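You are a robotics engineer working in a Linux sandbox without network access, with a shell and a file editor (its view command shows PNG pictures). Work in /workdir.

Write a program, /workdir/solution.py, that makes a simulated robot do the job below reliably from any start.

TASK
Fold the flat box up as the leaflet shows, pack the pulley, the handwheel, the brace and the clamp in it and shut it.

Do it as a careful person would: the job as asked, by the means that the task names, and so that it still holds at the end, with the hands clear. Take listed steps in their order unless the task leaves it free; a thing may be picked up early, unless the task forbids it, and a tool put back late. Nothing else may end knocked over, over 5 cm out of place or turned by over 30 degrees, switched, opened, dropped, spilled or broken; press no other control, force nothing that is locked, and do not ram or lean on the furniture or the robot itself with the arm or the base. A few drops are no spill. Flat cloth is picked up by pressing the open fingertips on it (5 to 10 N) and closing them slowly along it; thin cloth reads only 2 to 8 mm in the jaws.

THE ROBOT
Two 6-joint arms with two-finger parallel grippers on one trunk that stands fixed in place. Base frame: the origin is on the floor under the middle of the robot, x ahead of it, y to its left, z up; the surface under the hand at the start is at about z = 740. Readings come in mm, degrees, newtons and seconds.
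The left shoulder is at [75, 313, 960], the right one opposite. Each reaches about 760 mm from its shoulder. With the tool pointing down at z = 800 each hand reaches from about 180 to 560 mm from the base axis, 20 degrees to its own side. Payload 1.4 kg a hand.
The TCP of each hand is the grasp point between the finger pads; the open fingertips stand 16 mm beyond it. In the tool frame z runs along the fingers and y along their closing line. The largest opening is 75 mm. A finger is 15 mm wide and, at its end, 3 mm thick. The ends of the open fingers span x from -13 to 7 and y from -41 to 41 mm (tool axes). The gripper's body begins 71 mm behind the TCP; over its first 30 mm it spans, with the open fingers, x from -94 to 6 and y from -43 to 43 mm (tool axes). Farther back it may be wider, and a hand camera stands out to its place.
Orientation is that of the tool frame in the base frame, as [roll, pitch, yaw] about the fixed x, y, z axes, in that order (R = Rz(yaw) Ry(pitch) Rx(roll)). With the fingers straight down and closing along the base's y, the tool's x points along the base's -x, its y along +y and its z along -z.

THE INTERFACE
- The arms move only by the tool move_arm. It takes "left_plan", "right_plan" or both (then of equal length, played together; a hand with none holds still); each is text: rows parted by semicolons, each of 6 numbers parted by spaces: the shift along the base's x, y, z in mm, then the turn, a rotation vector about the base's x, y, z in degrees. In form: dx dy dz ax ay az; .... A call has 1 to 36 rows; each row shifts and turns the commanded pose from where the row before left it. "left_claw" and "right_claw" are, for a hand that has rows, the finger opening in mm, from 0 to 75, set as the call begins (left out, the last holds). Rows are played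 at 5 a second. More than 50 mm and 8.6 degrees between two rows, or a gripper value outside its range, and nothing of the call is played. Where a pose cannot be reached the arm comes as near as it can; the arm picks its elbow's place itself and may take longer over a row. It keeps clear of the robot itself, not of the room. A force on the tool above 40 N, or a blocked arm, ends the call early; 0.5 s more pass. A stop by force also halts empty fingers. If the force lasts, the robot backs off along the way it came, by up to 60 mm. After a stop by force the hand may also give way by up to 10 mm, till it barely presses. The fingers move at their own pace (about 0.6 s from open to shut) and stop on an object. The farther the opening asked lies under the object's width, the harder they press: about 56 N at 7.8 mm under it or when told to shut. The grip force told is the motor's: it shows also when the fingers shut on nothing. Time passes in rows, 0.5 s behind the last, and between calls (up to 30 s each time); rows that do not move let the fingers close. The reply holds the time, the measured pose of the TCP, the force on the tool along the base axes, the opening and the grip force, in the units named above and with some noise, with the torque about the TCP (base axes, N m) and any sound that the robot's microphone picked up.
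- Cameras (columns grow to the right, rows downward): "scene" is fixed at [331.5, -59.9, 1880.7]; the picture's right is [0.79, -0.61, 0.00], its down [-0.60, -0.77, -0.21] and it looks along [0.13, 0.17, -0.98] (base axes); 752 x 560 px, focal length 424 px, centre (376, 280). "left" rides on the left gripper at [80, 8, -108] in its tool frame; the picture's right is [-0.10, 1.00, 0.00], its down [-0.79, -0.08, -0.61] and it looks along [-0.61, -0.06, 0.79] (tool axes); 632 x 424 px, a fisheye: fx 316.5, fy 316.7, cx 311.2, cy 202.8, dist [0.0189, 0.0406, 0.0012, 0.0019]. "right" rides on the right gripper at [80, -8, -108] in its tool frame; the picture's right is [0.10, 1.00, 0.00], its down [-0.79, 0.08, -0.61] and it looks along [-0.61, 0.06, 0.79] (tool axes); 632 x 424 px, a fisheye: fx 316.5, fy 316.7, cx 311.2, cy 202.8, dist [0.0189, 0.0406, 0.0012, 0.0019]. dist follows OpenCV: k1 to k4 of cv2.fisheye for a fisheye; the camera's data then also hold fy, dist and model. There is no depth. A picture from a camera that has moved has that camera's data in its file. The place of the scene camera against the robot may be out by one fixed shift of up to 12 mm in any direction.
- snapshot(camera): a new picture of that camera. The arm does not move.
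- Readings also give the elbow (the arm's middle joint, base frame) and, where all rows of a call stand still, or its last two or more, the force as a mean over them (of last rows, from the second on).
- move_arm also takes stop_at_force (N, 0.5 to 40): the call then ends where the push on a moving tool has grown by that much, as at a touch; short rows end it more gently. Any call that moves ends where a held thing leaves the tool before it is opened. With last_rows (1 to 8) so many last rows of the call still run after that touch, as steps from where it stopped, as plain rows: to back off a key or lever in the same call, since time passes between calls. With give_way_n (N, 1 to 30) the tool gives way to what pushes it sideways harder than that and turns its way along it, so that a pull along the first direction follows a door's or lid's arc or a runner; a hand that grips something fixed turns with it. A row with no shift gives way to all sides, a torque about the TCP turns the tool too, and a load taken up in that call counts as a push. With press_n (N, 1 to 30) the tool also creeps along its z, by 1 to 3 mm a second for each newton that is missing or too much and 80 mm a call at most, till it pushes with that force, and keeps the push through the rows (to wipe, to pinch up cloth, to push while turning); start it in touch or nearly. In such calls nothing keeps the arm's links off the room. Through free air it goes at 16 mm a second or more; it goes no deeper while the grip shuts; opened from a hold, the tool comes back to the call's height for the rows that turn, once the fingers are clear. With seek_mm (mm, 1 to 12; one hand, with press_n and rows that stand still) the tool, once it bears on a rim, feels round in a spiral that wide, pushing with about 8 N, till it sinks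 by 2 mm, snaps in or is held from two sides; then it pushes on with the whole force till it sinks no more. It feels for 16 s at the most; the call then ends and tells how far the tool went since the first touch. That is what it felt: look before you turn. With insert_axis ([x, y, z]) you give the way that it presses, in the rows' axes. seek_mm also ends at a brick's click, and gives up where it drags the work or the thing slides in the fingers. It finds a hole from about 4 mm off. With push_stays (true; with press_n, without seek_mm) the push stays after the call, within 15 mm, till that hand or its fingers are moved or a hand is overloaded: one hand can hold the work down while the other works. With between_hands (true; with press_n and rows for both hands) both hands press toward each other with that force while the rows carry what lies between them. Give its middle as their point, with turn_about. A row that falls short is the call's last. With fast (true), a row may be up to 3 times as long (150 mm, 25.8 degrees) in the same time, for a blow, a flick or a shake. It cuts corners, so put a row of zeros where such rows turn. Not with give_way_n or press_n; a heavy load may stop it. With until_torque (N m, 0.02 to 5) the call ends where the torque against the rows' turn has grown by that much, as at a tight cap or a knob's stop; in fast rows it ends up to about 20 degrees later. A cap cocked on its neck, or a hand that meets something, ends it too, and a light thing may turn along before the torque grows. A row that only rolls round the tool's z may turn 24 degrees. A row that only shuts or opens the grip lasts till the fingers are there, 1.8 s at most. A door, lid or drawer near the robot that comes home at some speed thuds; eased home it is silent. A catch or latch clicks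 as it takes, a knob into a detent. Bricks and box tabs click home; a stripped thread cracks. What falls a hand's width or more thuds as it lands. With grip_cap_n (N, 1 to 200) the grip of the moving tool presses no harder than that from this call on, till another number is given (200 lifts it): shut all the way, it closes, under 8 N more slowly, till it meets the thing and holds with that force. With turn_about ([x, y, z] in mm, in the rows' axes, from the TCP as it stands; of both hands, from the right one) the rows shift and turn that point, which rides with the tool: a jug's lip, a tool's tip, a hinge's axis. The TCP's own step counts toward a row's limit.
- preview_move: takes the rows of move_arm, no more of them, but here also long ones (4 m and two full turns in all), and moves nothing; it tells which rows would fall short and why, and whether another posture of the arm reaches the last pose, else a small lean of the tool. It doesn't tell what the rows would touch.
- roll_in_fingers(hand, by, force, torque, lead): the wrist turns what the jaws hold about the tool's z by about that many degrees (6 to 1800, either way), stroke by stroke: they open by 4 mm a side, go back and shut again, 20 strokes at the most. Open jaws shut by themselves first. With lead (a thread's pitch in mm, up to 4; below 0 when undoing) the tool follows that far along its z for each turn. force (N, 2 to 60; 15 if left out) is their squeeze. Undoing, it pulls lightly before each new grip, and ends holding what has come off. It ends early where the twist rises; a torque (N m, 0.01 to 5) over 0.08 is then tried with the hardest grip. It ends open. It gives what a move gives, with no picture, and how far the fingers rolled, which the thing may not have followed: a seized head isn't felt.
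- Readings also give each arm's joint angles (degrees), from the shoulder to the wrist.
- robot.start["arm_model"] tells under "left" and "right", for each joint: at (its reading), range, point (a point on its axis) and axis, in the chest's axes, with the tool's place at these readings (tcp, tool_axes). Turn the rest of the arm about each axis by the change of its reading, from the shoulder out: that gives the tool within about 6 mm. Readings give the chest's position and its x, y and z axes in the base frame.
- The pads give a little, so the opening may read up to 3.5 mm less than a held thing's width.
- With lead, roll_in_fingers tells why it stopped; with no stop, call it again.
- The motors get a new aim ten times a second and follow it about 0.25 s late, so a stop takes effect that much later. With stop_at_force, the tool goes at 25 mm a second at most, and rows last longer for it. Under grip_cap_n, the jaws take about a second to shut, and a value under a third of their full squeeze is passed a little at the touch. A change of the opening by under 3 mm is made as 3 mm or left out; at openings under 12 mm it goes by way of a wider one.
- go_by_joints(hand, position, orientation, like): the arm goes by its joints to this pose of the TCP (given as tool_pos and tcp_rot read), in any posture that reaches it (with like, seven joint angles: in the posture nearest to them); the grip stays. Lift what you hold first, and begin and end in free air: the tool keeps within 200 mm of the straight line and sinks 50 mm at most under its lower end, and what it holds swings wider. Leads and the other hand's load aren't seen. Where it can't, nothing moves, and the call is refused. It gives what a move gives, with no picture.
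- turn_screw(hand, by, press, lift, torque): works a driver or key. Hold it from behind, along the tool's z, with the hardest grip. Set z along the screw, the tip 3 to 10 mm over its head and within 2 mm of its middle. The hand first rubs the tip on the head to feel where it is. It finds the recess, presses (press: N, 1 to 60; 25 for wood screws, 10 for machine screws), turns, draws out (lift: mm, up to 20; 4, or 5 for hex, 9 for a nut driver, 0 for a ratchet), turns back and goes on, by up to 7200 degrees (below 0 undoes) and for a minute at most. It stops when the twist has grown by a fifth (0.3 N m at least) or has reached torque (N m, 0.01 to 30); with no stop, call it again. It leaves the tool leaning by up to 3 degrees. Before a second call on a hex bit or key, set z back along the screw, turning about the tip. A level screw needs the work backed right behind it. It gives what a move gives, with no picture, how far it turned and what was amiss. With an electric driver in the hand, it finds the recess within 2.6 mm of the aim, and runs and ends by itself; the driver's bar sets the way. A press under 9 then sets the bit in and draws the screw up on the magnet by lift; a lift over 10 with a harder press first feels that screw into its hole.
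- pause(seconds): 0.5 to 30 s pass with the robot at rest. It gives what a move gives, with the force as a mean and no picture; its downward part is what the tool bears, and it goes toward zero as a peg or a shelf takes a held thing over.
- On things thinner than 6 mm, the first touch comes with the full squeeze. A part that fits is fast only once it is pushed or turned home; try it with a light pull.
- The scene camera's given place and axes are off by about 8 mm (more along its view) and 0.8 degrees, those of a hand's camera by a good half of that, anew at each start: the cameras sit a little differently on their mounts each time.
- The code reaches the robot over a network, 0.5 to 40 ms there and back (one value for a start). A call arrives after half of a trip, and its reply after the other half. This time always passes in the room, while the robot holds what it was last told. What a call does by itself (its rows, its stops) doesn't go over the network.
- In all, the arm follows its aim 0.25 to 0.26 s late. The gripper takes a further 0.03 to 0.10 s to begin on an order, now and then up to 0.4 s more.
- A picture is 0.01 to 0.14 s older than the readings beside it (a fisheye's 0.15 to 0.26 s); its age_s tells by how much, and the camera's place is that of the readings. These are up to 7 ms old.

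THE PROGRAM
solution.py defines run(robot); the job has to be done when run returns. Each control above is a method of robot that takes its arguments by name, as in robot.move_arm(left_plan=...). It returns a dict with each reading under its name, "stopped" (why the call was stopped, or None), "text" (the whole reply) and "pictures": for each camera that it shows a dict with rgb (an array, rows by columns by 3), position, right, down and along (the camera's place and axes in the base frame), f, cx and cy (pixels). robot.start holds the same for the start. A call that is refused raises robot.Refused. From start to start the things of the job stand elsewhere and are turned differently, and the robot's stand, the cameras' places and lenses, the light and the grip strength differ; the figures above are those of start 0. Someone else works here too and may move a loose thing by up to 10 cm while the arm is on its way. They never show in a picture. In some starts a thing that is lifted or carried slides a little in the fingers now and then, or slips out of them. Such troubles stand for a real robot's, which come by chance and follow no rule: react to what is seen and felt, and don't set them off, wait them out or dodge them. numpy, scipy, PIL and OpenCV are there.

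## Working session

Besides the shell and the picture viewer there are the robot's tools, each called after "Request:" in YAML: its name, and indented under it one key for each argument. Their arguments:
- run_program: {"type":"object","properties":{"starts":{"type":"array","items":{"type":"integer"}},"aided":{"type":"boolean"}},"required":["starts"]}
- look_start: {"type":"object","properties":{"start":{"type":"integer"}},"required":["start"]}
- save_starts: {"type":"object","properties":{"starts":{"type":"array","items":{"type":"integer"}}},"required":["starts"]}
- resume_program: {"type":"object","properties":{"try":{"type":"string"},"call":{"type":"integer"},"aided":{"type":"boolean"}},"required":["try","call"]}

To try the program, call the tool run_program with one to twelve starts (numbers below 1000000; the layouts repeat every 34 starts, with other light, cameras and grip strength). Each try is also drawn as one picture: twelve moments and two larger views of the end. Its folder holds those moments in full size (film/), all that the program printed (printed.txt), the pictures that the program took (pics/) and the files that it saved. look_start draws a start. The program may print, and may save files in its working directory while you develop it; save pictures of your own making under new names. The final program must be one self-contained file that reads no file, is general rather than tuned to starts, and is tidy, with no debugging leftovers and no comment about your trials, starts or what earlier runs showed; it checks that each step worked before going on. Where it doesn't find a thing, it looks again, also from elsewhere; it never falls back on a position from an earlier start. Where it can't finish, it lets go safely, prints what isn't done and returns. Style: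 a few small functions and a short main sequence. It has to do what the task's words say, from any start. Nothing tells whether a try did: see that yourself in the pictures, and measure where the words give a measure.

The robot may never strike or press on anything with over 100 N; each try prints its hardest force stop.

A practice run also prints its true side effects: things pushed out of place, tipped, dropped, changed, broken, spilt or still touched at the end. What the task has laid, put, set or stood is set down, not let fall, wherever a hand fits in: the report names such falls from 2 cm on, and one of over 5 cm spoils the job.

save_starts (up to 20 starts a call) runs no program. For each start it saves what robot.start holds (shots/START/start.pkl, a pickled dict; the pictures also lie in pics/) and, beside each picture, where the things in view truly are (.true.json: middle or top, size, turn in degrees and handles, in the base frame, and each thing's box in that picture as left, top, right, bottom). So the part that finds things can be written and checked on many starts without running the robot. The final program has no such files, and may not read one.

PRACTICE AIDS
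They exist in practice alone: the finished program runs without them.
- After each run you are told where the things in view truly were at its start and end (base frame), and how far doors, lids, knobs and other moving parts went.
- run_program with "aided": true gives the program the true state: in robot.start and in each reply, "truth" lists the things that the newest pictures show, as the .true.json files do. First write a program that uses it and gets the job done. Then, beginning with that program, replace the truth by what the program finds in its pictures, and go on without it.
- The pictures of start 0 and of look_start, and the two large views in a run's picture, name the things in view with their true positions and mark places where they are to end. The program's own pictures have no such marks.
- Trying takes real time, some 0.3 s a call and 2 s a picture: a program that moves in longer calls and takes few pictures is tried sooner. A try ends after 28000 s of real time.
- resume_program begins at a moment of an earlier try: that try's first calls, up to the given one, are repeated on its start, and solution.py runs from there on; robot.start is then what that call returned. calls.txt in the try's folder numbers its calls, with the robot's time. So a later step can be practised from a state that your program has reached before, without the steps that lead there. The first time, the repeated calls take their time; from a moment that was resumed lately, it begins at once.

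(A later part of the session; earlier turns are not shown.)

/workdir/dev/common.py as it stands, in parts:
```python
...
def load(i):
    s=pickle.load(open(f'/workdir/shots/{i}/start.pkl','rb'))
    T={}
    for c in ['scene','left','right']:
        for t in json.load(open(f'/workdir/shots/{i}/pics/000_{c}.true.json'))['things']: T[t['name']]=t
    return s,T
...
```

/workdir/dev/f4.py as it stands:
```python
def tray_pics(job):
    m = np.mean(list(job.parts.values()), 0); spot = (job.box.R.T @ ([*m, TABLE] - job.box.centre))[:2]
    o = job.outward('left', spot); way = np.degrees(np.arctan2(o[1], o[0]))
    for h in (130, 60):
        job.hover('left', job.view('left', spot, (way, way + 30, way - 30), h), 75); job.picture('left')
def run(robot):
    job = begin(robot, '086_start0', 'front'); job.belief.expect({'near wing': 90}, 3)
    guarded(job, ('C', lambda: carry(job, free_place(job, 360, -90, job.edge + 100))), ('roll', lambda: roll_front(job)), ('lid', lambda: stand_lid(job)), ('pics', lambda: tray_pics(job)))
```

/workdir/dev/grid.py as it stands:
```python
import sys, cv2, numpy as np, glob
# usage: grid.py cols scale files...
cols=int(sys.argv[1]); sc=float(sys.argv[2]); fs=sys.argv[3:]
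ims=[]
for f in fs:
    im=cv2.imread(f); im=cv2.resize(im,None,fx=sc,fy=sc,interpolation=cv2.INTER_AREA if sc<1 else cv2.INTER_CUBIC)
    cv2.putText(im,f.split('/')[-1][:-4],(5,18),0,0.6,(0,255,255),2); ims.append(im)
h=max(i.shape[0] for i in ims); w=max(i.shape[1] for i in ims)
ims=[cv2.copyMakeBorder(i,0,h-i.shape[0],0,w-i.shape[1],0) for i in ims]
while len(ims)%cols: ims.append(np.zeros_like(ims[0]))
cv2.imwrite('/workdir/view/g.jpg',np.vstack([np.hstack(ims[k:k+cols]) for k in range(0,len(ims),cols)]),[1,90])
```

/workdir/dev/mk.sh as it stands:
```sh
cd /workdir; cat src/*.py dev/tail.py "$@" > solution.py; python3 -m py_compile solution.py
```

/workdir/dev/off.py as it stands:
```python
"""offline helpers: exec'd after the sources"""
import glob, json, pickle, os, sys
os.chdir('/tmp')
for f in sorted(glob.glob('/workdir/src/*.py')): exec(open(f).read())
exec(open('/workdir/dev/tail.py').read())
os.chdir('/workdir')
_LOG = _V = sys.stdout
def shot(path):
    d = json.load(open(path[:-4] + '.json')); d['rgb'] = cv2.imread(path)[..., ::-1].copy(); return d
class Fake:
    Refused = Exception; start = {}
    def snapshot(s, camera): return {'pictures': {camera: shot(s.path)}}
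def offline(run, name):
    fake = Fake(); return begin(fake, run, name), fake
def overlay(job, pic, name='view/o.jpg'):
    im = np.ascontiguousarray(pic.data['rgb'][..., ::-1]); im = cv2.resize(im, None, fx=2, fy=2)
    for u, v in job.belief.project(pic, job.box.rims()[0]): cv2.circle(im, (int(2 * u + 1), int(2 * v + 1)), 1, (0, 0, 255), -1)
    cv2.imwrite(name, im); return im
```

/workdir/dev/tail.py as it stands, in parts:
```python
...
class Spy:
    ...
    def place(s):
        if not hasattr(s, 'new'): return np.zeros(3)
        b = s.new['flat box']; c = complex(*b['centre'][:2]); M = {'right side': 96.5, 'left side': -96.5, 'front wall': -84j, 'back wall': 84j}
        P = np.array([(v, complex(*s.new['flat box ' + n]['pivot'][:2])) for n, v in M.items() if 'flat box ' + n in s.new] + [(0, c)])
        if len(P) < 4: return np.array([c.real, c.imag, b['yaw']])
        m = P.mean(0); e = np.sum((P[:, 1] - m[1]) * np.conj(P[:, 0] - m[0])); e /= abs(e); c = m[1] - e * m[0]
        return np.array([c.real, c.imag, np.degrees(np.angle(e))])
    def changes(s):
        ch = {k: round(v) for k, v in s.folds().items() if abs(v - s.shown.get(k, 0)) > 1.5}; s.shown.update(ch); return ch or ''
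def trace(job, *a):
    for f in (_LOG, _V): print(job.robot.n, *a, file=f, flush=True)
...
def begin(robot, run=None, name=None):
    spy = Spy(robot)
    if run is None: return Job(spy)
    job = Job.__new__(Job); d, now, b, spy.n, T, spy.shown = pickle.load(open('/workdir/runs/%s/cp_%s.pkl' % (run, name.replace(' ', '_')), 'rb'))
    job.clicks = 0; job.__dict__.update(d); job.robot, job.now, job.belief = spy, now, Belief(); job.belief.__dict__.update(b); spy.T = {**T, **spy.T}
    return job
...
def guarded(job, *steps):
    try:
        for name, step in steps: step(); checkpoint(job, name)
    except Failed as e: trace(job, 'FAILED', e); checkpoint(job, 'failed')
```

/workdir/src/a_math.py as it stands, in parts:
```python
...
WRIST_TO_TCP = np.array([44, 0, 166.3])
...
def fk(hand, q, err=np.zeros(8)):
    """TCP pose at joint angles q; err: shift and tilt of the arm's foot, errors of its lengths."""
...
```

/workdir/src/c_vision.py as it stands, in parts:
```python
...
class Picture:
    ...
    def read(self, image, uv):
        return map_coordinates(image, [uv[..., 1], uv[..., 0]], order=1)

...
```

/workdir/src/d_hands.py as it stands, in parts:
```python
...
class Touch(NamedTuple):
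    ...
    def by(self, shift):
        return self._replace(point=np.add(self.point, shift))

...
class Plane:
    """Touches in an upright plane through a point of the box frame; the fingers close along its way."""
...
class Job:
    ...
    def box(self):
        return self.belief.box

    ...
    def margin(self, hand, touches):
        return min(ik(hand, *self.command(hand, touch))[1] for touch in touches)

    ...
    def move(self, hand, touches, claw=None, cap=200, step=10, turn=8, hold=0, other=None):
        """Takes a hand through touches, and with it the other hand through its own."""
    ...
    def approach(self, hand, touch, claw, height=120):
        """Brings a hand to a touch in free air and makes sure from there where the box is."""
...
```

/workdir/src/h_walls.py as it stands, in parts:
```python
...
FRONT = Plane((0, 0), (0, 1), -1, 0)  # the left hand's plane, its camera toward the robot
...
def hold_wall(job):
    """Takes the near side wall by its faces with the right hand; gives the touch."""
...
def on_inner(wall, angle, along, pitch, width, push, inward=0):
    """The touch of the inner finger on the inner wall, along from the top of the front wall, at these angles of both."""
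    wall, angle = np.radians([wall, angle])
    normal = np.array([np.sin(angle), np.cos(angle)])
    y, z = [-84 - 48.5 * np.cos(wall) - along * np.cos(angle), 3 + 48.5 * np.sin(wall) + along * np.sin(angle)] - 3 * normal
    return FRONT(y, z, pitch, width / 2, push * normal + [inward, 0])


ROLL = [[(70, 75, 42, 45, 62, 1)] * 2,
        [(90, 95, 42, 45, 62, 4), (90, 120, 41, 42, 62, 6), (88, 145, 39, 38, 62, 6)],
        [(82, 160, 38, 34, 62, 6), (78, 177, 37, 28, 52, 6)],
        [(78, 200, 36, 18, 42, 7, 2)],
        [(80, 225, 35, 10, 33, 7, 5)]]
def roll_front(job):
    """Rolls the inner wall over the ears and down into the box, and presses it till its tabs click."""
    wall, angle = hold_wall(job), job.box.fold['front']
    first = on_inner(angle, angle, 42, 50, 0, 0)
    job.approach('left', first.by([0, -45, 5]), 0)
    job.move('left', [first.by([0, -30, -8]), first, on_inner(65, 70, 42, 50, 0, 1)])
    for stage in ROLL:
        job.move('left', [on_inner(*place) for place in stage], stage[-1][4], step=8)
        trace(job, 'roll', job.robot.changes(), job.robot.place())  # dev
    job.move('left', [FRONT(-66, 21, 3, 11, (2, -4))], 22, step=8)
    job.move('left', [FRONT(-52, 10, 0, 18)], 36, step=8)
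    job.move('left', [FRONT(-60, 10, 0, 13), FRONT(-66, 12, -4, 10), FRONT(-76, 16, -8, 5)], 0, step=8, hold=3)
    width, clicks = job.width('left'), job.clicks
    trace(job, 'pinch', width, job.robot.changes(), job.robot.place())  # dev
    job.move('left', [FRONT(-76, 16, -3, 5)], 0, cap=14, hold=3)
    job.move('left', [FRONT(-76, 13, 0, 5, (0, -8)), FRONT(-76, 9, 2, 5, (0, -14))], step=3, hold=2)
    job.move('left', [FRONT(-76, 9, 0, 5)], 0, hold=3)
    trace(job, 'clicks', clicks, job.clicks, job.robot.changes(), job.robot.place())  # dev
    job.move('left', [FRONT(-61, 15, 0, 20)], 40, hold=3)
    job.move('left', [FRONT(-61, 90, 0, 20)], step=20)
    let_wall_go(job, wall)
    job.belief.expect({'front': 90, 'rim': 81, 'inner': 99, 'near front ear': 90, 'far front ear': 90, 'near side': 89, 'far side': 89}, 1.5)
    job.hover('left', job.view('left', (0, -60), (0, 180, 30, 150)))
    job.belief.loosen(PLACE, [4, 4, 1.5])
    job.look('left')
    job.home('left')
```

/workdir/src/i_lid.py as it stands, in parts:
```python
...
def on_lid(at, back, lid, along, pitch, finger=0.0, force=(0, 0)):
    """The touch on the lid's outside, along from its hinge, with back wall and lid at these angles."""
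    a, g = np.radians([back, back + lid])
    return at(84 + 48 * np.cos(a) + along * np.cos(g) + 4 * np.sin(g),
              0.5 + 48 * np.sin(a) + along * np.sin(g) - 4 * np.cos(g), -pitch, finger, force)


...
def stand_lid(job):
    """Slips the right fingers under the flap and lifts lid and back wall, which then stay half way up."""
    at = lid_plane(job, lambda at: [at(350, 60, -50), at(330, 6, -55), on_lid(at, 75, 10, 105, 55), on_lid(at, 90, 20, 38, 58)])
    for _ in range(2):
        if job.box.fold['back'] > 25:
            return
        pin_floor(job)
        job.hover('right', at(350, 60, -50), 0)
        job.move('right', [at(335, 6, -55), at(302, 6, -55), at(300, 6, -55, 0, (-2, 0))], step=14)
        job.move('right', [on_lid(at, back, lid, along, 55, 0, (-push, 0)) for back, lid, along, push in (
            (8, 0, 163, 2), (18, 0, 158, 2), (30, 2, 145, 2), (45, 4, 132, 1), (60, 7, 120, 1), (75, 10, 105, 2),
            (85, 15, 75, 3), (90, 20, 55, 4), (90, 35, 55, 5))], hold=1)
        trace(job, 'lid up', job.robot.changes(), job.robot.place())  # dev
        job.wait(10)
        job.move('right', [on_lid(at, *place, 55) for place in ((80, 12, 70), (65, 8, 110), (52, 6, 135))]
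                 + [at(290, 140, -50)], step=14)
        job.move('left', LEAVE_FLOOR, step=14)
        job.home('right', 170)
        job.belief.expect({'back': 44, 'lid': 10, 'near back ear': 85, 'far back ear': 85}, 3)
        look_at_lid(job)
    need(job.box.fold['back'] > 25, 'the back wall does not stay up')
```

```bash
cd /workdir; sed -n 119,121p dev/lib4.py | cut -c1-260; sed -n 191,198p dev/lib4.py | cut -c1-300; ls -d runs/074*; ls runs/074*; cat runs/074*/log.txt | cut -c1-260 | tail -50
```

```text
def lidpt(a, b, s, off=4):
    a, g = np.radians([a, a + b]); return 84 + 48 * np.cos(a) + s * np.cos(g) + off * np.sin(g), 1.5 + 48 * np.sin(a) + s * np.sin(g) - off * np.cos(g)
def close_lid(d, h='right', x=45):
def stand_lid(d, h='right', x=0):
    B = look(d); up = pin_floor(d, B, y=-22, lean=45); B = look(d)
    def P(k, t, y, z, lean, fy=0, fz=0): return at(h, B(x, y, z), rot(B.R[:, 1], t) @ rot(B.R[:, 0], -lean) @ tool(B.yaw + k), B.R @ [0, fy, fz])
    o = best_of(h, [(k, t) for t in (0, 10, 20, 30) for k in (0, 180)], lambda *o: [P(*o, 350, 60, 50), P(*o, 330, 6, 55), P(*o, *lidpt(75, 10, 105), 55), P(*o, *lidpt(90, 20, 38), 58)])
    transit(d, h, P(*o, 350, 60, 50), 0); mv(d, h, [P(*o, 335, 7, 55), P(*o, 302, 7, 55), P(*o, 300, 7, 55, -2)], step=14, tag='under')
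    mv(d, h, [P(*o, *lidpt(a, b, s), 55, -f) for a, b, s, f in ((8, 0, 163, 2), (18, 0, 158, 2), (30, 2, 145, 2), (45, 4, 132, 1))], step=10, tag='rise')
    mv(d, h, [P(*o, *lidpt(a, b, s), 55, -f) for a, b, s, f in ((60, 7, 120, 1), (75, 10, 105, 2), (85, 15, 75, 3), (90, 20, 55, 4), (90, 35, 55, 5))], step=10, hold=1, tag='slide'); wait(d)
    mv(d, h, [P(*o, *lidpt(a, b, s), 55) for a, b, s in ((80, 12, 70), (65, 8, 110), (52, 6, 135))] + [P(*o, 290, 140, 50)], step=14, tag='back'); up(); home(d, 'left'); home(d, h); look(d); say(folds(d))
runs/074_start5
calls.txt
film
film.png
log.pkl
log.txt
pics
printed.txt
solution.py
   box [418. -90.] 178.0 tilt 0
433 transit l tip [ -1 -46  69] F [-1 -1  0] w 0.0 g 40   {'lid flap': 56.7, 'right lid wing': 88.4, 'lid': 10.6, 'left lid wing': 88.2, 'right back ear': 85.6, 'back wall': 44.2, 'wall top': 80.7, 'inner wall': 98.3, 'front wall': 89.5, 'left front ear': 89.6
434 pin l tip [-3 -8  0] F [ -2   1 -24] w 0.0 g 40   
   choose (180, 20) margin 8
435 transit r tip [-11 286 125] F [-1  0 -2] w 74.5 g 0   
436 behind r tip [-11 246 114] F [-1  1  0] w 74.5 g 0   
437 slide r tip [-9 84 71] F [-1 -2 -2] w 74.5 g 0   {'lid': 25.7, 'right back ear': 90.0, 'back wall': 90.5, 'left back ear': 90.0}
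   box [419.6 -91.2] 177.5 tilt 0
439 fold r tip [-8 74 57] F [ 2 -1 -2] w 74.5 g 1   {'lid': 45.7}
{'front': 89.7, 'top': 80.7, 'inner': 98.3, 'back': 90.5, 'lid': 45.7, 'flap': 56.7, 'sideR': 88.7, 'sideL': 88.8, 'wingR': 88.4, 'wingL': 88.2, 'fearL': 89.9, 'bearR': 90.1, 'bearL': 90.0}
441 leave l tip [  -1 -136   88] F [-2  0  1] w 0.0 g 39   {'lid flap': 47.9, 'lid': 46.8}
441 leave r tip [-8 75 55] F [ 0  0 -3] w 74.5 g 1   
   box [419.4 -89. ] 178.3 tilt 0
{'front': 89.5, 'top': 80.7, 'inner': 98.4, 'back': 90.5, 'lid': 46.8, 'flap': 47.9, 'sideR': 88.7, 'sideL': 88.8, 'wingR': 88.4, 'wingL': 88.2, 'fearL': 89.6, 'bearR': 90.0, 'bearL': 90.0}
443 fold r tip [-7 70 46] F [ 1 -1 -2] w 74.5 g 1   {'lid': 62.5}
   box [419.6 -88. ] 178.3 tilt 0
{'front': 89.5, 'top': 80.7, 'inner': 98.4, 'back': 90.5, 'lid': 62.5, 'flap': 47.9, 'sideR': 88.7, 'sideL': 88.8, 'wingR': 88.4, 'wingL': 88.2, 'fearL': 89.6, 'bearR': 90.0, 'bearL': 90.0}
445  up  l tip [  0 -82 133] F [-5  2  0] w 32.0 g 0   
446 take l tip [  0 -84  94] F [ 4  0 -1] w 32.0 g 0   {'lid flap': 55.4, 'lid': 66.9}
448 die l tip [  0 -72  90] F [-5  5 -1] w 32.0 g 0   {'lid flap': 70.9, 'lid': 69.6, 'back wall': 88.6, 'right front ear': 89.7}
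448 die r tip [-10  71  46] F [-2 -3 -1] w 74.5 g 0   
449 die l tip [  0 -63  86] F [ 0  5 -2] w 31.7 g 0   {'lid flap': 96.3, 'lid': 74.0, 'back wall': 85.1}
449 die r tip [-9 70 48] F [-1 -4 -2] w 74.5 g 1   
450 die l tip [  0 -58  84] F [-1  9 -4] w 31.7 g 0   {'lid flap': 118.3}
450 die r tip [-9 70 47] F [ 2 -7 -3] w 74.5 g 1   
   box [ 420.4 -100.2] 178.4 tilt 0
{'front': 89.5, 'top': 80.7, 'inner': 98.4, 'back': 85.2, 'lid': 74.8, 'flap': 118.3, 'sideR': 88.7, 'sideL': 88.7, 'wingR': 88.4, 'wingL': 88.2, 'fearR': 89.7, 'fearL': 89.6, 'bearR': 89.2, 'bearL': 90.0}
452 tuck l tip [  2 -67  46] F [ 0  3 -2] w 31.7 g 0   {'lid flap': 101.1, 'lid': 87.8, 'back wall': 86.9}
452 tuck r tip [-11  69  38] F [ 1 -4 -3] w 74.5 g 1   
{'front': 89.5, 'top': 80.7, 'inner': 98.4, 'back': 86.9, 'lid': 87.8, 'flap': 101.1, 'sideR': 88.7, 'sideL': 88.7, 'wingR': 88.4, 'wingL': 88.2, 'fearR': 89.7, 'fearL': 89.6, 'bearR': 89.3, 'bearL': 90.0}
454 press r tip [-10  71  32] F [ 2 -4 -5] w 74.5 g 1   {'lid flap': 89.9, 'lid': 89.4, 'back wall': 88.1}
455 out l tip [  0 -97 100] F [-1  0  2] w 32.0 g 0   {'lid flap': 86.3, 'lid': 93.6}
455 out r tip [-9 73 27] F [-1 -1 -9] w 74.9 g 2   
   box [ 420.2 -117. ] 180.0 tilt 0
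{'front': 89.5, 'top': 80.7, 'inner': 98.4, 'back': 88.2, 'lid': 93.6, 'flap': 86.3, 'sideR': 89.5, 'sideL': 89.5, 'wingR': 88.4, 'wingL': 88.2, 'fearR': 89.6, 'fearL': 89.6, 'bearR': 89.9, 'bearL': 90.0}
457 home! l tip [ -1 -65  42] F [ -3   3 -10] w 0.0 g 45   
   box [ 420.2 -117. ] 180.0 tilt 0
{'front': 89.5, 'top': 80.7, 'inner': 98.4, 'back': 87.9, 'lid': 94.6, 'flap': 85.2, 'sideR': 89.6, 'sideL': 89.6, 'wingR': 88.4, 'wingL': 88.2, 'fearR': 89.6, 'fearL': 89.6, 'bearR': 89.4, 'bearL': 90.0}
460 off r tip [ -9 111  95] F [2 0 1] w 74.5 g 0   {'lid flap': 85.1, 'lid': 94.7}
461 off l tip [ -1 -91 108] F [ 6 -3  0] w 0.0 g 45   
462 home l tip [ 171 -614  183] F [1 0 1] w 0.0 g 44   
463 home r tip [169 391 179] F [ 1 -1  0] w 74.5 g 0   
   box [ 420.2 -117. ] 180.0 tilt 0
{'front': 89.5, 'top': 80.7, 'inner': 98.4, 'back': 87.7, 'lid': 94.7, 'flap': 85.0, 'sideR': 89.6, 'sideL': 89.6, 'wingR': 88.4, 'wingL': 88.2, 'fearR': 89.6, 'fearL': 89.6, 'bearR': 89.4, 'bearL': 90.0}
{'front': 89.5, 'top': 80.7, 'inner': 98.4, 'back': 87.7, 'lid': 94.7, 'flap': 85.0, 'sideR': 89.6, 'sideL': 89.6, 'wingR': 88.4, 'wingL': 88.2, 'fearR': 89.6, 'fearL': 89.6, 'bearR': 89.4, 'bearL': 90.0}
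```

```bash
cd /workdir; cat > /tmp/t1.py <<'E'
exec(open('/workdir/dev/off.py').read())
job, fake = offline('087_start0', 'roll')
BODY = np.array([*product((-94, 6), (-43, 43), (-87, -117)), *product((95,), (-22, 22), (-124,))], float)
for lean in (0,10,20,30,-10,-20):
  for flip in (1,-1):
    at = Plane((0,0),(0,1),flip,lean)
    ts = [at(350, 60, -50), at(330, 6, -55), on_lid(at, 75, 10, 105, 55), on_lid(at, 90, 20, 38, 58)]
    t = ts[1]
    print(lean, flip, [round(job.margin('right',[t])) for t in ts], (t.point + (BODY - [0,t.finger,0]) @ t.R.T)[:,2].round())
E
python3 /tmp/t1.py; cat runs/087_start0/calls.txt | tail -3 | cut -c1-400
```

```text
0 1 [-3, -1, -37, -44] [ 91. 108.  20.  37.  91. 108.  20.  37.  95.  59.]
0 -1 [-12, -9, 22, 30] [ 20.  37.  91. 108.  20.  37.  91. 108.  59.  95.]
10 1 [-4, -2, -49, -61] [ 81.  97.  10.  27.  90. 107.  20.  37. 103.  67.]
10 -1 [1, 5, 31, 28] [ 29.  46.  99. 116.  19.  36.  89. 106.  48.  84.]
20 1 [-5, -4, -59, -43] [ 69.  85.  -1.  15.  89. 105.  18.  35. 109.  73.]
20 -1 [14, 19, 30, 29] [ 36.  52. 106. 122.  16.  32.  86. 103.  36.  72.]
30 1 [-9, -8, -40, -25] [ 57.  72. -13.   1.  86. 101.  15.  30. 112.  76.]
30 -1 [28, 30, 31, 26] [ 40.  55. 111. 126.  12.  27.  82.  97.  22.  58.]
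-10 1 [-10, -6, -28, -32] [ 99. 116.  29.  46.  89. 106.  19.  36.  84.  48.]
-10 -1 [-32, -29, 6, 22] [ 10.  27.  81.  97.  20.  37.  90. 107.  67. 103.]
-20 1 [-23, -19, -22, -24] [106. 122.  36.  52.  86. 103.  16.  32.  72.  36.]
-20 -1 [-80, -87, -8, 5] [ -1.  15.  69.  85.  18.  35.  89. 105.  73. 109.]
352 958.5 s move_arm
353 962.0 s move_arm
354 964.3 s move_arm
```

View /workdir/runs/087_start0/film/11_964s.png

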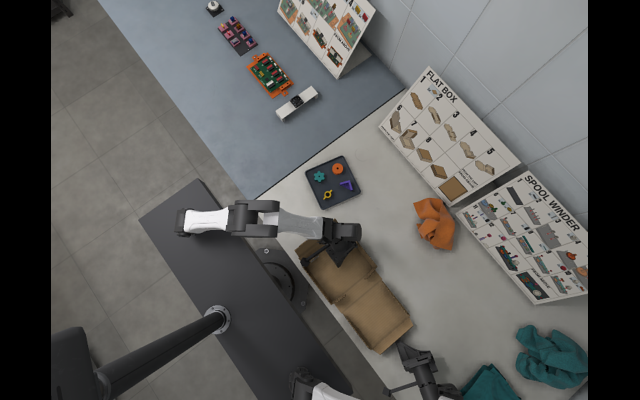

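```bash
cd /workdir; python3 - <<'E'
import cv2
im=cv2.imread('runs/087_start0/film/11_964s.png'); print(im.shape)
a=cv2.resize(im[290:400,340:500],None,fx=5,fy=5,interpolation=cv2.INTER_CUBIC)
b=cv2.resize(im[190:300,260:420],None,fx=5,fy=5,interpolation=cv2.INTER_CUBIC)
import numpy as np
cv2.imwrite('view/o.jpg',(255*(np.hstack([a,b])/255.)**0.6).astype('uint8'))
E
ls runs/087_start0/pics | tail; grep -n "def tool" -A3 dev/lib*.py | head; grep -n "def flip" -A2 dev/lib3.py
```

```text
(400, 640, 3)
382_right.json
382_right.png
384_right.json
384_right.png
388_left.json
388_left.png
408_left.json
408_left.png
411_left.json
411_left.png
dev/lib0.py:13:def tool(yaw=0, tilt=0, roll=0):
dev/lib0.py-14-    return rot(Z, yaw) @ rot(Y, -tilt) @ DOWN @ rot(Z, roll)
dev/lib0.py-15-class Dev:
dev/lib0.py-16-    def __init__(s, robot):
26:def flip(R, h):
27-    return max((R, R @ rot(Z, 180)), key=lambda R: R[0, 0] * -1 + (1 if h == 'left' else -1) * R[1, 0])
28-def hold_side(d, B, h, sx, y, lean):
```

View /workdir/view/o.jpg

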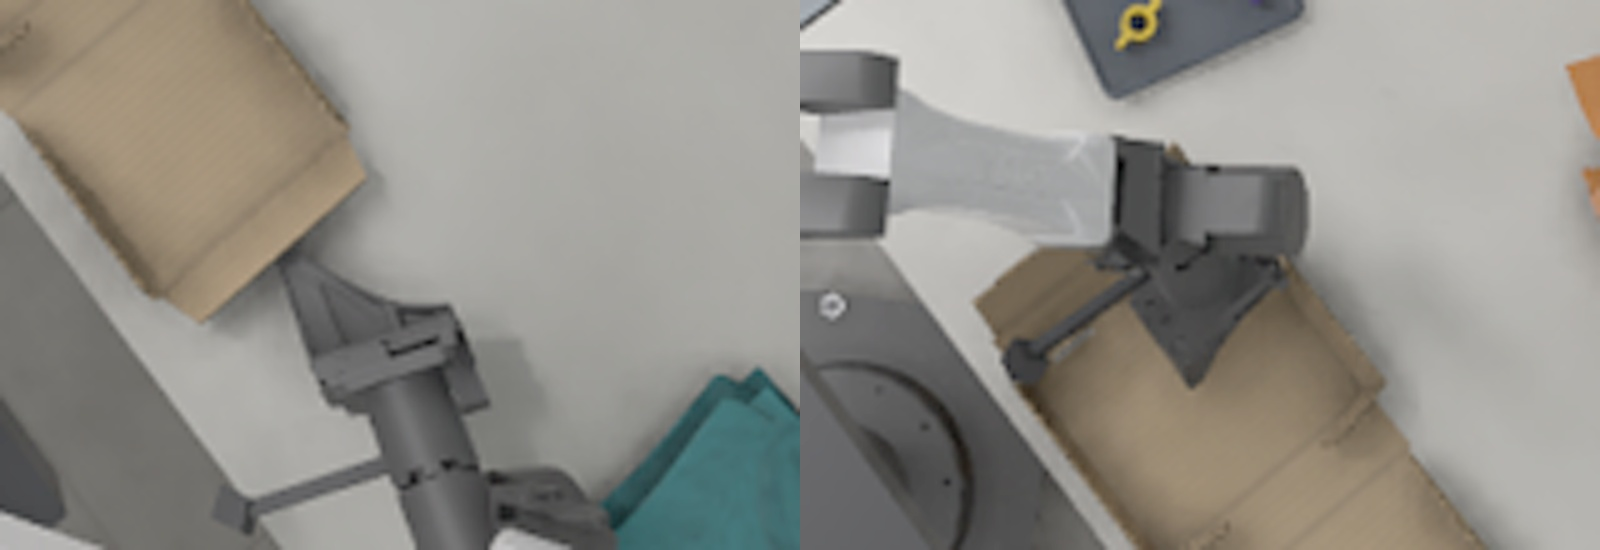

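```bash
cd /workdir; cat runs/087_start0/printed.txt | tail; cat > /tmp/t1.py <<'E'
exec(open('/workdir/dev/off.py').read())
L=pickle.load(open('runs/087_start0/log.pkl','rb'))
for l in L[-2:]: print(l)
q=L[-1][3]; p,R=fk('right',q); print(p,R.round(2)); print('wrist',p-R@WRIST_TO_TCP)
L=pickle.load(open('runs/074_start5/log.pkl','rb')); print(type(L),len(L)); print(L[-30])
E
python3 /tmp/t1.py; grep -l under runs/07*/log.txt runs/06*/log.txt | head; grep -h "under\|rise" runs/07*/log.txt | cut -c1-200| head
```

```text
(353, 'stand_lid', 'right', array([-47.6,  55.3,  77.4,  73.5,  41.9, -47.3]), array([-47.8,  56. ,  76.7,  73.5,  41.5, -47.5]), [0.6, 0.4, 1.9], array([  1.4, 347.6,  61.3]))
(354, 'stand_lid', 'right', array([-46. ,  62.1,  82.3,  64.7,  37. , -46.7]), array([-43.9,  60.4,  86.9,  61.3,  36.2, -44.4]), [-2.3, 1.9, 1.3], array([  0.4, 317.1,   8.3]))
[ 364.8 -452.3  759.2] [[-0.9  0.   0.4]
 [ 0.3  0.6  0.8]
 [-0.2  0.8 -0.5]]
wrist [ 343.9 -594.1  854.4]
<class 'list'> 466
('slide', {'stopped': None, 'text': "time_s: 1006.9\nleft_tool_pos: [422.0, -71.8, 754.6]\nleft_tcp_rot: [-144.4, 0.4, 176.7]\nleft_contact_force: [-2.0, 1.3, 21.8]\nleft_torque: [1.23, -1.07, 0.32]\nleft_gripper_width: 0.0\nleft_grip_force: 39.6\nleft_joint angles: [34.1, 61.4, 0.0, 72.6, 25.6, 60.2, 36.1]\nleft_elbow: [268.0, 159.0, 1087.2]\nright_tool_pos: [422.0, -185.9, 819.3]\nright_tcp_rot: [128.2, 18.8, 178.9]\nright_contact_force: [-0.6, -1.8, 2.5]\nright_torque: [0.01, 0.02, 0.05]\nright_gripper_width: 74.5\nright_grip_force: 0.1\nright_joint angles: [-2.6, 33.9, 0.0, 114.5, 14.6, 37.8, -2.3]\nright_elbow: [227.1, -308.0, 1178.9]\nright joints allow a turn about the tool's z of: [120.0, -120.0]\nchest position: [-0.5, 0.0, 960.2]\nchest axes: [[1.0, 0.0, 0.0004], [0.0, 1.0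, 0.0], [-0.0004, 0.0, 1.0]]\nstops so far: 10, the hardest at 59 N", 'time_s': 1006.9, 'left_tool_pos': [422.0, -71.8, 754.6], 'left_tcp_rot': [-144.4, 0.4, 176.7], 'left_contact_force': [-2.0, 1.3, 21.8], 'left_torque': [1.23, -1.07, 0.32], 'left_gripper_width': 0.0, 'left_grip_force': 39.6, 'left_joint angles': [34.1, 61.4, 0.0, 72.6, 25.6, 60.2, 36.1], 'left_elbow': [268.0, 159.0, 1087.2], 'right_tool_pos': [422.0, -185.9, 819.3], 'right_tcp_rot': [128.2, 18.8, 178.9], 'right_contact_force': [-0.6, -1.8, 2.5], 'right_torque': [0.01, 0.02, 0.05], 'right_gripper_width': 74.5, 'right_grip_force': 0.1, 'right_joint angles': [-2.6, 33.9, 0.0, 114.5, 14.6, 37.8, -2.3], 'right_elbow': [227.1, -308.0, 1178.9], "right joints allow a turn about the tool's z of": [120.0, -120.0], 'chest position': [-0.5, 0.0, 960.2], 'chest axes': [[1.0, 0.0, 0.0004], [0.0, 1.0, 0.0], [-0.0004, 0.0, 1.0]], 'stops so far': '10, the hardest at 59 N', 'truth': [{'name': 'flat box', 'centre': [420.0, -91.0, 741.0], 'size': [193.0, 168.0, 3.0], 'yaw': 177.0, 'tilt': 0, 'foot_top_z': [740.0, 743.0]}, {'name': 'pulley', 'centre': [395.0, 237.0, 753.0], 'size': [42.0, 42.0, 18.0], 'yaw': 27.0, 'tilt': 0, 'foot_top_z': [744.0, 762.0]}, {'name': 'flat box inside', 'top': [419.0, -93.0, 743.0], 'size': [166.0, 131.0], 'yaw': 177.0}, {'name': 'handwheel', 'centre': [465.0, 272.0, 753.0], 'size': [44.0, 40.0, 18.0], 'yaw': 37.0, 'tilt': 0, 'foot_top_z': [744.0, 762.0]}, {'name': 'brace', 'centre': [360.0, 306.0, 753.0], 'size': [40.0, 40.0, 18.0], 'yaw': 19.0, 'tilt': 0, 'foot_top_z': [744.0, 762.0]}, {'name': 'clamp', 'centre': [429.0, 342.0, 753.0], 'size': [46.0, 26.0, 18.0], 'yaw': 52.0, 'tilt': 0, 'foot_top_z': [744.0, 762.0]}, {'name': 'flat box back wall', 'centre': [416.0, -175.0, 766.0], 'moves': 'turns',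 'axis': [-1.0, 0.04, 0.0], 'pivot': [416.0, -175.0, 742.0], 'now': 90.5, 'shut_open': [90.0, 0.0]}, {'name': 'flat box inner wall', 'centre': [423.0, -14.0, 767.0], 'handles': [[423.0, -15.0, 751.0]], 'moves': 'turns', 'axis': [1.0, -0.04, 0.0], 'pivot': [423.0, -14.0, 791.0], 'now': 98.3, 'shut_open': [90.0, 0.0]}, {'name': 'flat box lid', 'centre': [417.0, -140.0, 861.0], 'moves': 'turns', 'axis': [-1.0, 0.04, 0.0], 'pivot': [416.0, -175.0, 790.0], 'now': 25.7, 'shut_open': [90.0, 0.0]}, {'name': 'flat box front wall', 'centre': [423.0, -7.0, 766.0], 'moves': 'turns', 'axis': [1.0, -0.04, 0.0], 'pivot': [423.0, -7.0, 741.0], 'now': 89.7, 'shut_open': [90.0, 0.0]}, {'name': 'flat box wall top', 'centre': [423.0, -11.0, 790.0], 'moves': 'turns', 'axis': [1.0, -0.04, 0.0], 'pivot': [423.0, -7.0, 789.0], 'now': 80.7, 'shut_open': [90.0, 0.0]}, {'name': 'flat box left back ear', 'centre': [486.0, -175.0, 766.0], 'handles': [[465.0, -174.0, 757.0]], 'moves': 'turns', 'axis': [-0.02, 0.0, -1.0], 'pivot': [513.0, -176.0, 766.0], 'now': 90.0, 'shut_open': [90.0, 0.0]}, {'name': 'flat box left front ear', 'centre': [491.0, -14.0, 766.0], 'handles': [[468.0, -13.0, 757.0]], 'moves': 'turns', 'axis': [0.02, 0.0, 1.0], 'pivot': [520.0, -15.0, 766.0], 'now': 89.9, 'shut_open': [90.0, 0.0]}, {'name': 'flat box right back ear', 'centre': [346.0, -169.0, 766.0], 'handles': [[367.0, -170.0, 762.0]], 'moves': 'turns', 'axis': [-0.02, 0.0, 1.0], 'pivot': [319.0, -168.0, 766.0], 'now': 90.0, 'shut_open': [90.0, 0.0]}, {'name': 'flat box left side', 'centre': [516.0, -96.0, 766.0], 'moves': 'turns', 'axis': [-0.04, -1.0, 0.0], 'pivot': [516.0, -96.0, 741.0], 'now': 88.8, 'shut_open': [90.0, 0.0]}, {'name': 'flat box right side', 'centre': [323.0, -87.0, 766.0], 'moves': 'turns', 'axis': [0.04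, 1.0, 0.0], 'pivot': [323.0, -87.0, 742.0], 'now': 88.7, 'shut_open': [90.0, 0.0]}]}, 437, {'left': (array([415.2, -59.9, 734.2]), array([[-1. ,  0. , -0. ],
       [ 0.1,  0.9, -0.5],
       [ 0. , -0.5, -0.9]])), 'right': (array([ 421.4, -183.4,  818.3]), array([[-0.9, -0.2,  0.2],
       [ 0. ,  0.6,  0.8],
       [-0.3,  0.7, -0.6]]))})
runs/070_start5/log.txt
runs/071_start5/log.txt
runs/064_start5/log.txt
runs/065_start5/log.txt
423 under r tip [  0 297   8] F [ 3 -3  2] w 0.0 g 42   
424 rise r tip [  0 209 131] F [ 2 -3  2] w 0.0 g 42   {'lid': 9.3}
423 under r tip [  1 297   8] F [ 3 -4  3] w 0.0 g 43   
424 rise r tip [  0 208 131] F [ 2 -4  1] w 0.0 g 42   {'lid': 9.3}
```

```bash
cd /workdir; python3 - <<'E'
import re
s=open('src/h_walls.py').read()
old=s[s.index("ROLL = [["):s.index("    job.move('left', [FRONT(-66, 21, 3, 11")]
new='''ROLL = [[(65, 70, 36, 48, 30, 1)],
        [(70, 75, 36, 46, 46, 1)] * 2,
        [(72, 77, 36, 45, 62, 1)] * 2,
        [(90, 95, 42, 45, 62, 4), (90, 120, 41, 42, 62, 6), (88, 145, 39, 38, 62, 6)],
        [(82, 160, 38, 34, 62, 6), (78, 177, 37, 28, 52, 6)],
        [(78, 200, 36, 18, 42, 7, 2)],
        [(80, 225, 35, 10, 33, 7, 5)]]


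def roll_front(job):
    """Rolls the inner wall over the ears and down into the box, and presses it till its tabs click."""
    wall, angle = hold_wall(job), job.box.fold['front']
    first = on_inner(angle, angle, 36, 50, 30, 0)
    job.approach('left', first.by([0, -45, 5]), 30)
    job.move('left', [first.by([0, -30, -6]), first])
    for stage in ROLL:
        job.move('left', [on_inner(*place) for place in stage], stage[-1][4], step=8)
        trace(job, 'roll', job.robot.changes(), job.robot.place())  # dev
'''
s=s.replace(old,new)
open('src/h_walls.py','w').write(s)
s=open('src/i_lid.py').read()
s=s.replace("at(330, 6, -55), on_lid","at(330, 8, -50), on_lid").replace("[at(335, 6, -55), at(302, 6, -55), at(300, 6, -55, 0, (-2, 0))]","[at(335, 8, -50), at(303, 8, -50), at(301, 8, -50, 0, (-2, 0))]")
open('src/i_lid.py','w').write(s)
s=open('dev/f4.py').read()
s=s[:s.index("def run")]+'''def run(robot):
    job = begin(robot, '087_start0', 'C')
    guarded(job, ('roll', lambda: roll_front(job)), ('lid', lambda: stand_lid(job)), ('pics', lambda: tray_pics(job)))
'''
open('dev/f4.py','w').write(s)
E
sh dev/mk.sh dev/f4.py
```

```text
(no output)
```

Request:
resume_program:
  try: "087_start0"
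  call: 323
  aided: true

```text
start 0: the program ran to its end; ended at 1007 s after 45 calls; force stops 0; side effects: none; picture: runs/088_start0/film.png
truly, at the start (base frame, mm): flat box middle [519.0, -166.0, 741.0], turned 138.0 degrees; pulley middle [596.0, 177.0, 753.0], turned 166.0 degrees; flat box inside top [518.0, -167.0, 743.0], turned 138.0 degrees; handwheel middle [520.0, 195.0, 753.0], turned 176.0 degrees; brace middle [578.0, 101.0, 753.0], turned 158.0 degrees; clamp middle [502.0, 119.0, 753.0], turned -169.0 degrees; flat box right back ear middle [357.0, -164.0, 741.0], turned to 0.0 degrees (shut 90.0, open 0.0); flat box right side middle [430.0, -84.0, 741.0], turned to 0.0 degrees (shut 90.0, open 0.0); flat box right lid wing middle [293.0, -250.0, 741.0], turned to 0.0 degrees (shut 90.0, open 0.0); flat box back wall middle [446.0, -246.0, 741.0], turned to -0.0 degrees (shut 90.0, open 0.0); flat box lid middle [377.0, -322.0, 741.0], turned to 0.0 degrees (shut 90.0, open 0.0); flat box right front ear middle [504.0, -3.0, 741.0], turned to -0.0 degrees (shut 90.0, open 0.0); flat box lid flap middle [310.0, -395.0, 741.0], turned to 0.0 degrees (shut 90.0, open 0.0); flat box front wall middle [592.0, -86.0, 741.0], turned to -0.0 degrees (shut 90.0, open 0.0); flat box left back ear middle [535.0, -327.0, 741.0], turned to 0.0 degrees (shut 90.0, open 0.0); flat box wall top middle [611.0, -66.0, 741.0], turned to 0.0 degrees (shut 90.0, open 0.0)
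truly, at the end (base frame, mm): flat box middle [368.0, -85.0, 741.0], turned -179.0 degrees; pulley middle [596.0, 177.0, 753.0], turned 166.0 degrees; flat box inside top [369.0, -87.0, 743.0], turned -179.0 degrees; handwheel middle [520.0, 195.0, 753.0], turned 176.0 degrees; brace middle [578.0, 101.0, 753.0], turned 158.0 degrees; clamp middle [502.0, 119.0, 753.0], turned -169.0 degrees; order tray middle [549.0, 148.0, 745.0], turned 166.0 degrees; flat box wall top middle [366.0, -4.0, 790.0], turned to 84.2 degrees (shut 90.0, open 0.0); flat box front wall middle [366.0, -1.0, 766.0], turned to 89.4 degrees (shut 90.0, open 0.0); flat box inner wall middle [367.0, -8.0, 767.0], turned to 94.9 degrees (shut 90.0, open 0.0); flat box left side middle [465.0, -83.0, 766.0], turned to 89.0 degrees (shut 90.0, open 0.0); flat box lid flap middle [373.0, -250.0, 917.0], turned to 57.7 degrees (shut 90.0, open 0.0); flat box right lid wing middle [280.0, -225.0, 836.0], turned to 90.0 degrees (shut 90.0, open 0.0); flat box lid middle [372.0, -239.0, 827.0], turned to 61.0 degrees (shut 90.0, open 0.0); flat box right side middle [272.0, -87.0, 766.0], turned to 89.0 degrees (shut 90.0, open 0.0); flat box left back ear middle [440.0, -164.0, 766.0], turned to 90.3 degrees (shut 90.0, open 0.0)
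truly, parts that move: flat box right back ear turns from 90 (shut) to 0 (open) degrees: 0 at the start, 0 to 96.9 on the way, 96.9 at the end; flat box right side turns from 90 (shut) to 0 (open) degrees: 0 at the start, 0 to 90.2 on the way, 89 at the end; flat box right lid wing turns from 90 (shut) to 0 (open) degrees: 0 at the start, 0 to 104.5 on the way, 90 at the end; flat box back wall turns from 90 (shut) to 0 (open) degrees: -0 at the start, -0.2 to 12.2 on the way, 12.2 at the end; flat box lid turns from 90 (shut) to 0 (open) degrees: 0 at the start, 0 to 108.8 on the way, 61 at the end; flat box right front ear turns from 90 (shut) to 0 (open) degrees: -0 at the start, -0 to 94.7 on the way, 89.6 at the end; flat box lid flap turns from 90 (shut) to 0 (open) degrees: 0 at the start, 0 to 58.6 on the way, 57.7 at the end; flat box front wall turns from 90 (shut) to 0 (open) degrees: -0 at the start, -0 to 90.6 on the way, 89.4 at the end
```

```bash
cd /workdir; cut -c1-230 runs/088_start0/moves.txt; ls runs/088_start0/pics | tail -8; python3 dev/grid.py 2 1 $(ls runs/088_start0/pics/*left.png | tail -4)
```

```text
323 choose hold_wall r [-30, 1] 25
324 hold_wall r [109  49  79] F [ 0  0 -1] w 60.0 g 0   
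325 look right 0.93/0.5 [370.5 -90.5 180.2] err [ 4.9 -2.7 -0.6] {'flap': (55, 58), 'near back ear': (85, 81), 'far front ear': (81, 85)}
326 hold_wall r [95 51 16] F [-2  0 -1] w 60.0 g 0   
327 hold_wall r [94 51 16] F [-1  0  0] w 2.0 g 56   {'near side': 89}
328 roll_front l [  -2 -195   55] F [ 0  0 -1] w 30.0 g 0   
329 look left 0.90/0.5 [370.3 -89.8 180.2] err [ 1.7 -1.9 -0.7] {'near side': (81, 89), 'near front ear': (83, 86), 'near back ear': (85, 81), 'far front ear': (81, 85)}
330 roll_front l [   1 -157   48] F [2 0 2] w 30.0 g 0   
331 roll_front l [   0 -131   66] F [0 1 2] w 30.0 g 0   {'front': 62, 'near front ear': 88}
331 roll  [ 368.9  -88.  -179.3]
332 roll_front l [   0 -129   65] F [1 2 1] w 46.0 g 0   {'front': 68}
332 roll  [ 368.9  -88.  -179.3]
333 roll_front l [   0 -131   62] F [ 0  1 -1] w 61.8 g 0   {'front': 70}
333 roll  [ 368.9  -88.  -179.3]
334 roll_front l [ -2 -79  58] F [-3  4 -6] w 62.0 g 1   {'front': 91, 'rim': 36, 'inner': 13, 'near front ear': 90, 'far front ear': 94}
334 roll  [ 369.4  -89.  -179.5]
335 roll_front l [ -4 -74  46] F [ 0  0 -7] w 52.5 g 2   {'rim': 63, 'far side': 84, 'far front ear': 97}
335 roll  [ 369.4  -89.  -179.5]
336 roll_front l [ -4 -73  37] F [-3  1 -9] w 42.8 g 2   {'front': 86, 'rim': 90, 'inner': 15, 'far side': 90, 'near front ear': 95, 'far front ear': 94}
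336 roll  [ 368.8  -89.  -179.4]
337 roll_front l [ -4 -75  27] F [-2  0 -6] w 33.0 g 1   {'front': 88, 'rim': 97, 'inner': 39, 'near front ear': 90, 'far front ear': 90}
337 roll  [ 368.6  -89.2 -179.7]
338 roll_front l [ -2 -73  22] F [-3  4 -8] w 22.5 g 3   {'inner': 58}
339 roll_front l [ -2 -68  10] F [-4  2  0] w 36.5 g 2   {'rim': 94, 'inner': 50}
340 roll_front l [ -2 -81  16] F [-4 10 -1] w 9.2 g 56   {'front': 90, 'rim': 68, 'inner': 112, 'back': 2}
340 pinch 9.2  [368.6 -87.4 179.7]
341 roll_front l [ -1 -82  14] F [-2  2 -1] w 9.0 g 15   
342 roll_front l [ -1 -82   5] F [  0  -3 -15] w 9.0 g 16   {'rim': 71, 'inner': 109, 'back': 0}
343 roll_front l [ -1 -81   8] F [ 0 -1  0] w 8.5 g 56   {'rim': 73, 'inner': 107}
343 clicks 0 0  [ 368.4  -88.  -178.9]
344 roll_front l [ -1 -81  12] F [0 0 1] w 40.5 g 0   {'inner': 105}
345 roll_front l [  1 -84  87] F [0 0 2] w 40.5 g 0   
346 let_wall_go r [95 51 16] F [1 0 0] w 2.0 g 57   {'rim': 75}
347 let_wall_go r [96 51 95] F [0 0 1] w 40.0 g 0   
348 let_wall_go r [120 414 184] F [-3  1  1] w 40.0 g 0   
349 roll_front l [ 88 -63 129] F [ 2 -2  0] w 40.5 g 0   
350 look left 0.96/0.5 [373.5 -90.4 180.3] err [ 5.3 -2.  -0.5] {'rim': (81, 75), 'inner': (99, 104), 'near back ear': (85, 81)}
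351 roll_front l [ 117 -597  184] F [-1 -1  1] w 40.5 g 0   
351 == roll t=950 [ 368.  -88. -179.] {'front': 90, 'rim': 75, 'inner': 104, 'flap': 58, 'near side': 89, 'far side': 89, 'near wing': 90, 'far wing': 102, 'near front ear': 90, 'far front ear': 90, 'near back ear': 81, 'far back 
351 choose lid_plane r [[0, 0], [0, 1], -1, 10] 9
352 pin_floor l [  0 -50  76] F [ 0 -1  0] w 0.0 g 39   
353 look left 0.81/0.5 [373.3 -90.7 180.4] err [ 5.1 -2.3 -0.4] {'rim': (81, 75), 'inner': (99, 104), 'near back ear': (85, 81)}
354 pin_floor l [-2 -8  0] F [ -5   1 -28] w 0.0 g 39  ['heard: click, click'] {'rim': 81, 'inner': 98}
355 stand_lid r [ -1 352  64] F [ 0  1 -2] w 0.0 g 43   {'rim': 83, 'inner': 96}
356 stand_lid r [  3 296   5] F [ 1 -3  2] w 0.0 g 43   
357 stand_lid r [  1  65 114] F [ 1 -2 -4] w 0.0 g 42   {'lid': 97, 'near wing': 104, 'far wing': 114}
358 stand_lid r [  1  49 100] F [ 0 -2 -2] w 0.0 g 42   {'lid': 108}
358 lid up  [ 370.  -90. -180.]
360 stand_lid r [  2 289 137] F [-1  1 -1] w 0.0 g 42   {'back': 12, 'near back ear': 97, 'far back ear': 90}
361 stand_lid l [   0 -134   81] F [ 0 -1  1] w 0.0 g 39   {'lid': 61, 'near wing': 90}
362 stand_lid r [127 410 180] F [ 1 -1  1] w 0.0 g 43   
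363 look_at_lid l [ 12 -75 150] F [-3  3  0] w 75.0 g 0   
364 look left 0.97/0.5 [373.5 -87.  180.6] err [ 5.3 -2.  -0.7] {'rim': (81, 84), 'inner': (99, 95), 'back': (42, 12), 'lid': (16, 61), 'near back ear': (85, 97), 'far back ear': (85, 90), 'far wing': (104, 114)}
364 == lid t=1001 [ 368.2  -85.  -178.7] {'front': 89, 'rim': 84, 'inner': 95, 'back': 12, 'lid': 61, 'flap': 58, 'near side': 89, 'far side': 89, 'near wing': 90, 'far wing': 114, 'near front ear': 90, 'far front ear': 90, 'near 
365 tray_pics l [ -95 -254  129] F [-2  1  0] w 75.0 g 0   
367 tray_pics l [ -93 -255   62] F [ 0  0 -1] w 75.0 g 0   
368 == pics t=1007 [ 368.  -85. -179.] {'front': 89, 'rim': 84, 'inner': 95, 'back': 12, 'lid': 61, 'flap': 58, 'near side': 89, 'far side': 89, 'near wing': 90, 'far wing': 114, 'near front ear': 90, 'far front ear': 90, 'near ba
414_left.json
414_left.png
426_left.json
426_left.png
428_left.json
428_left.png
430_left.json
430_left.png
```

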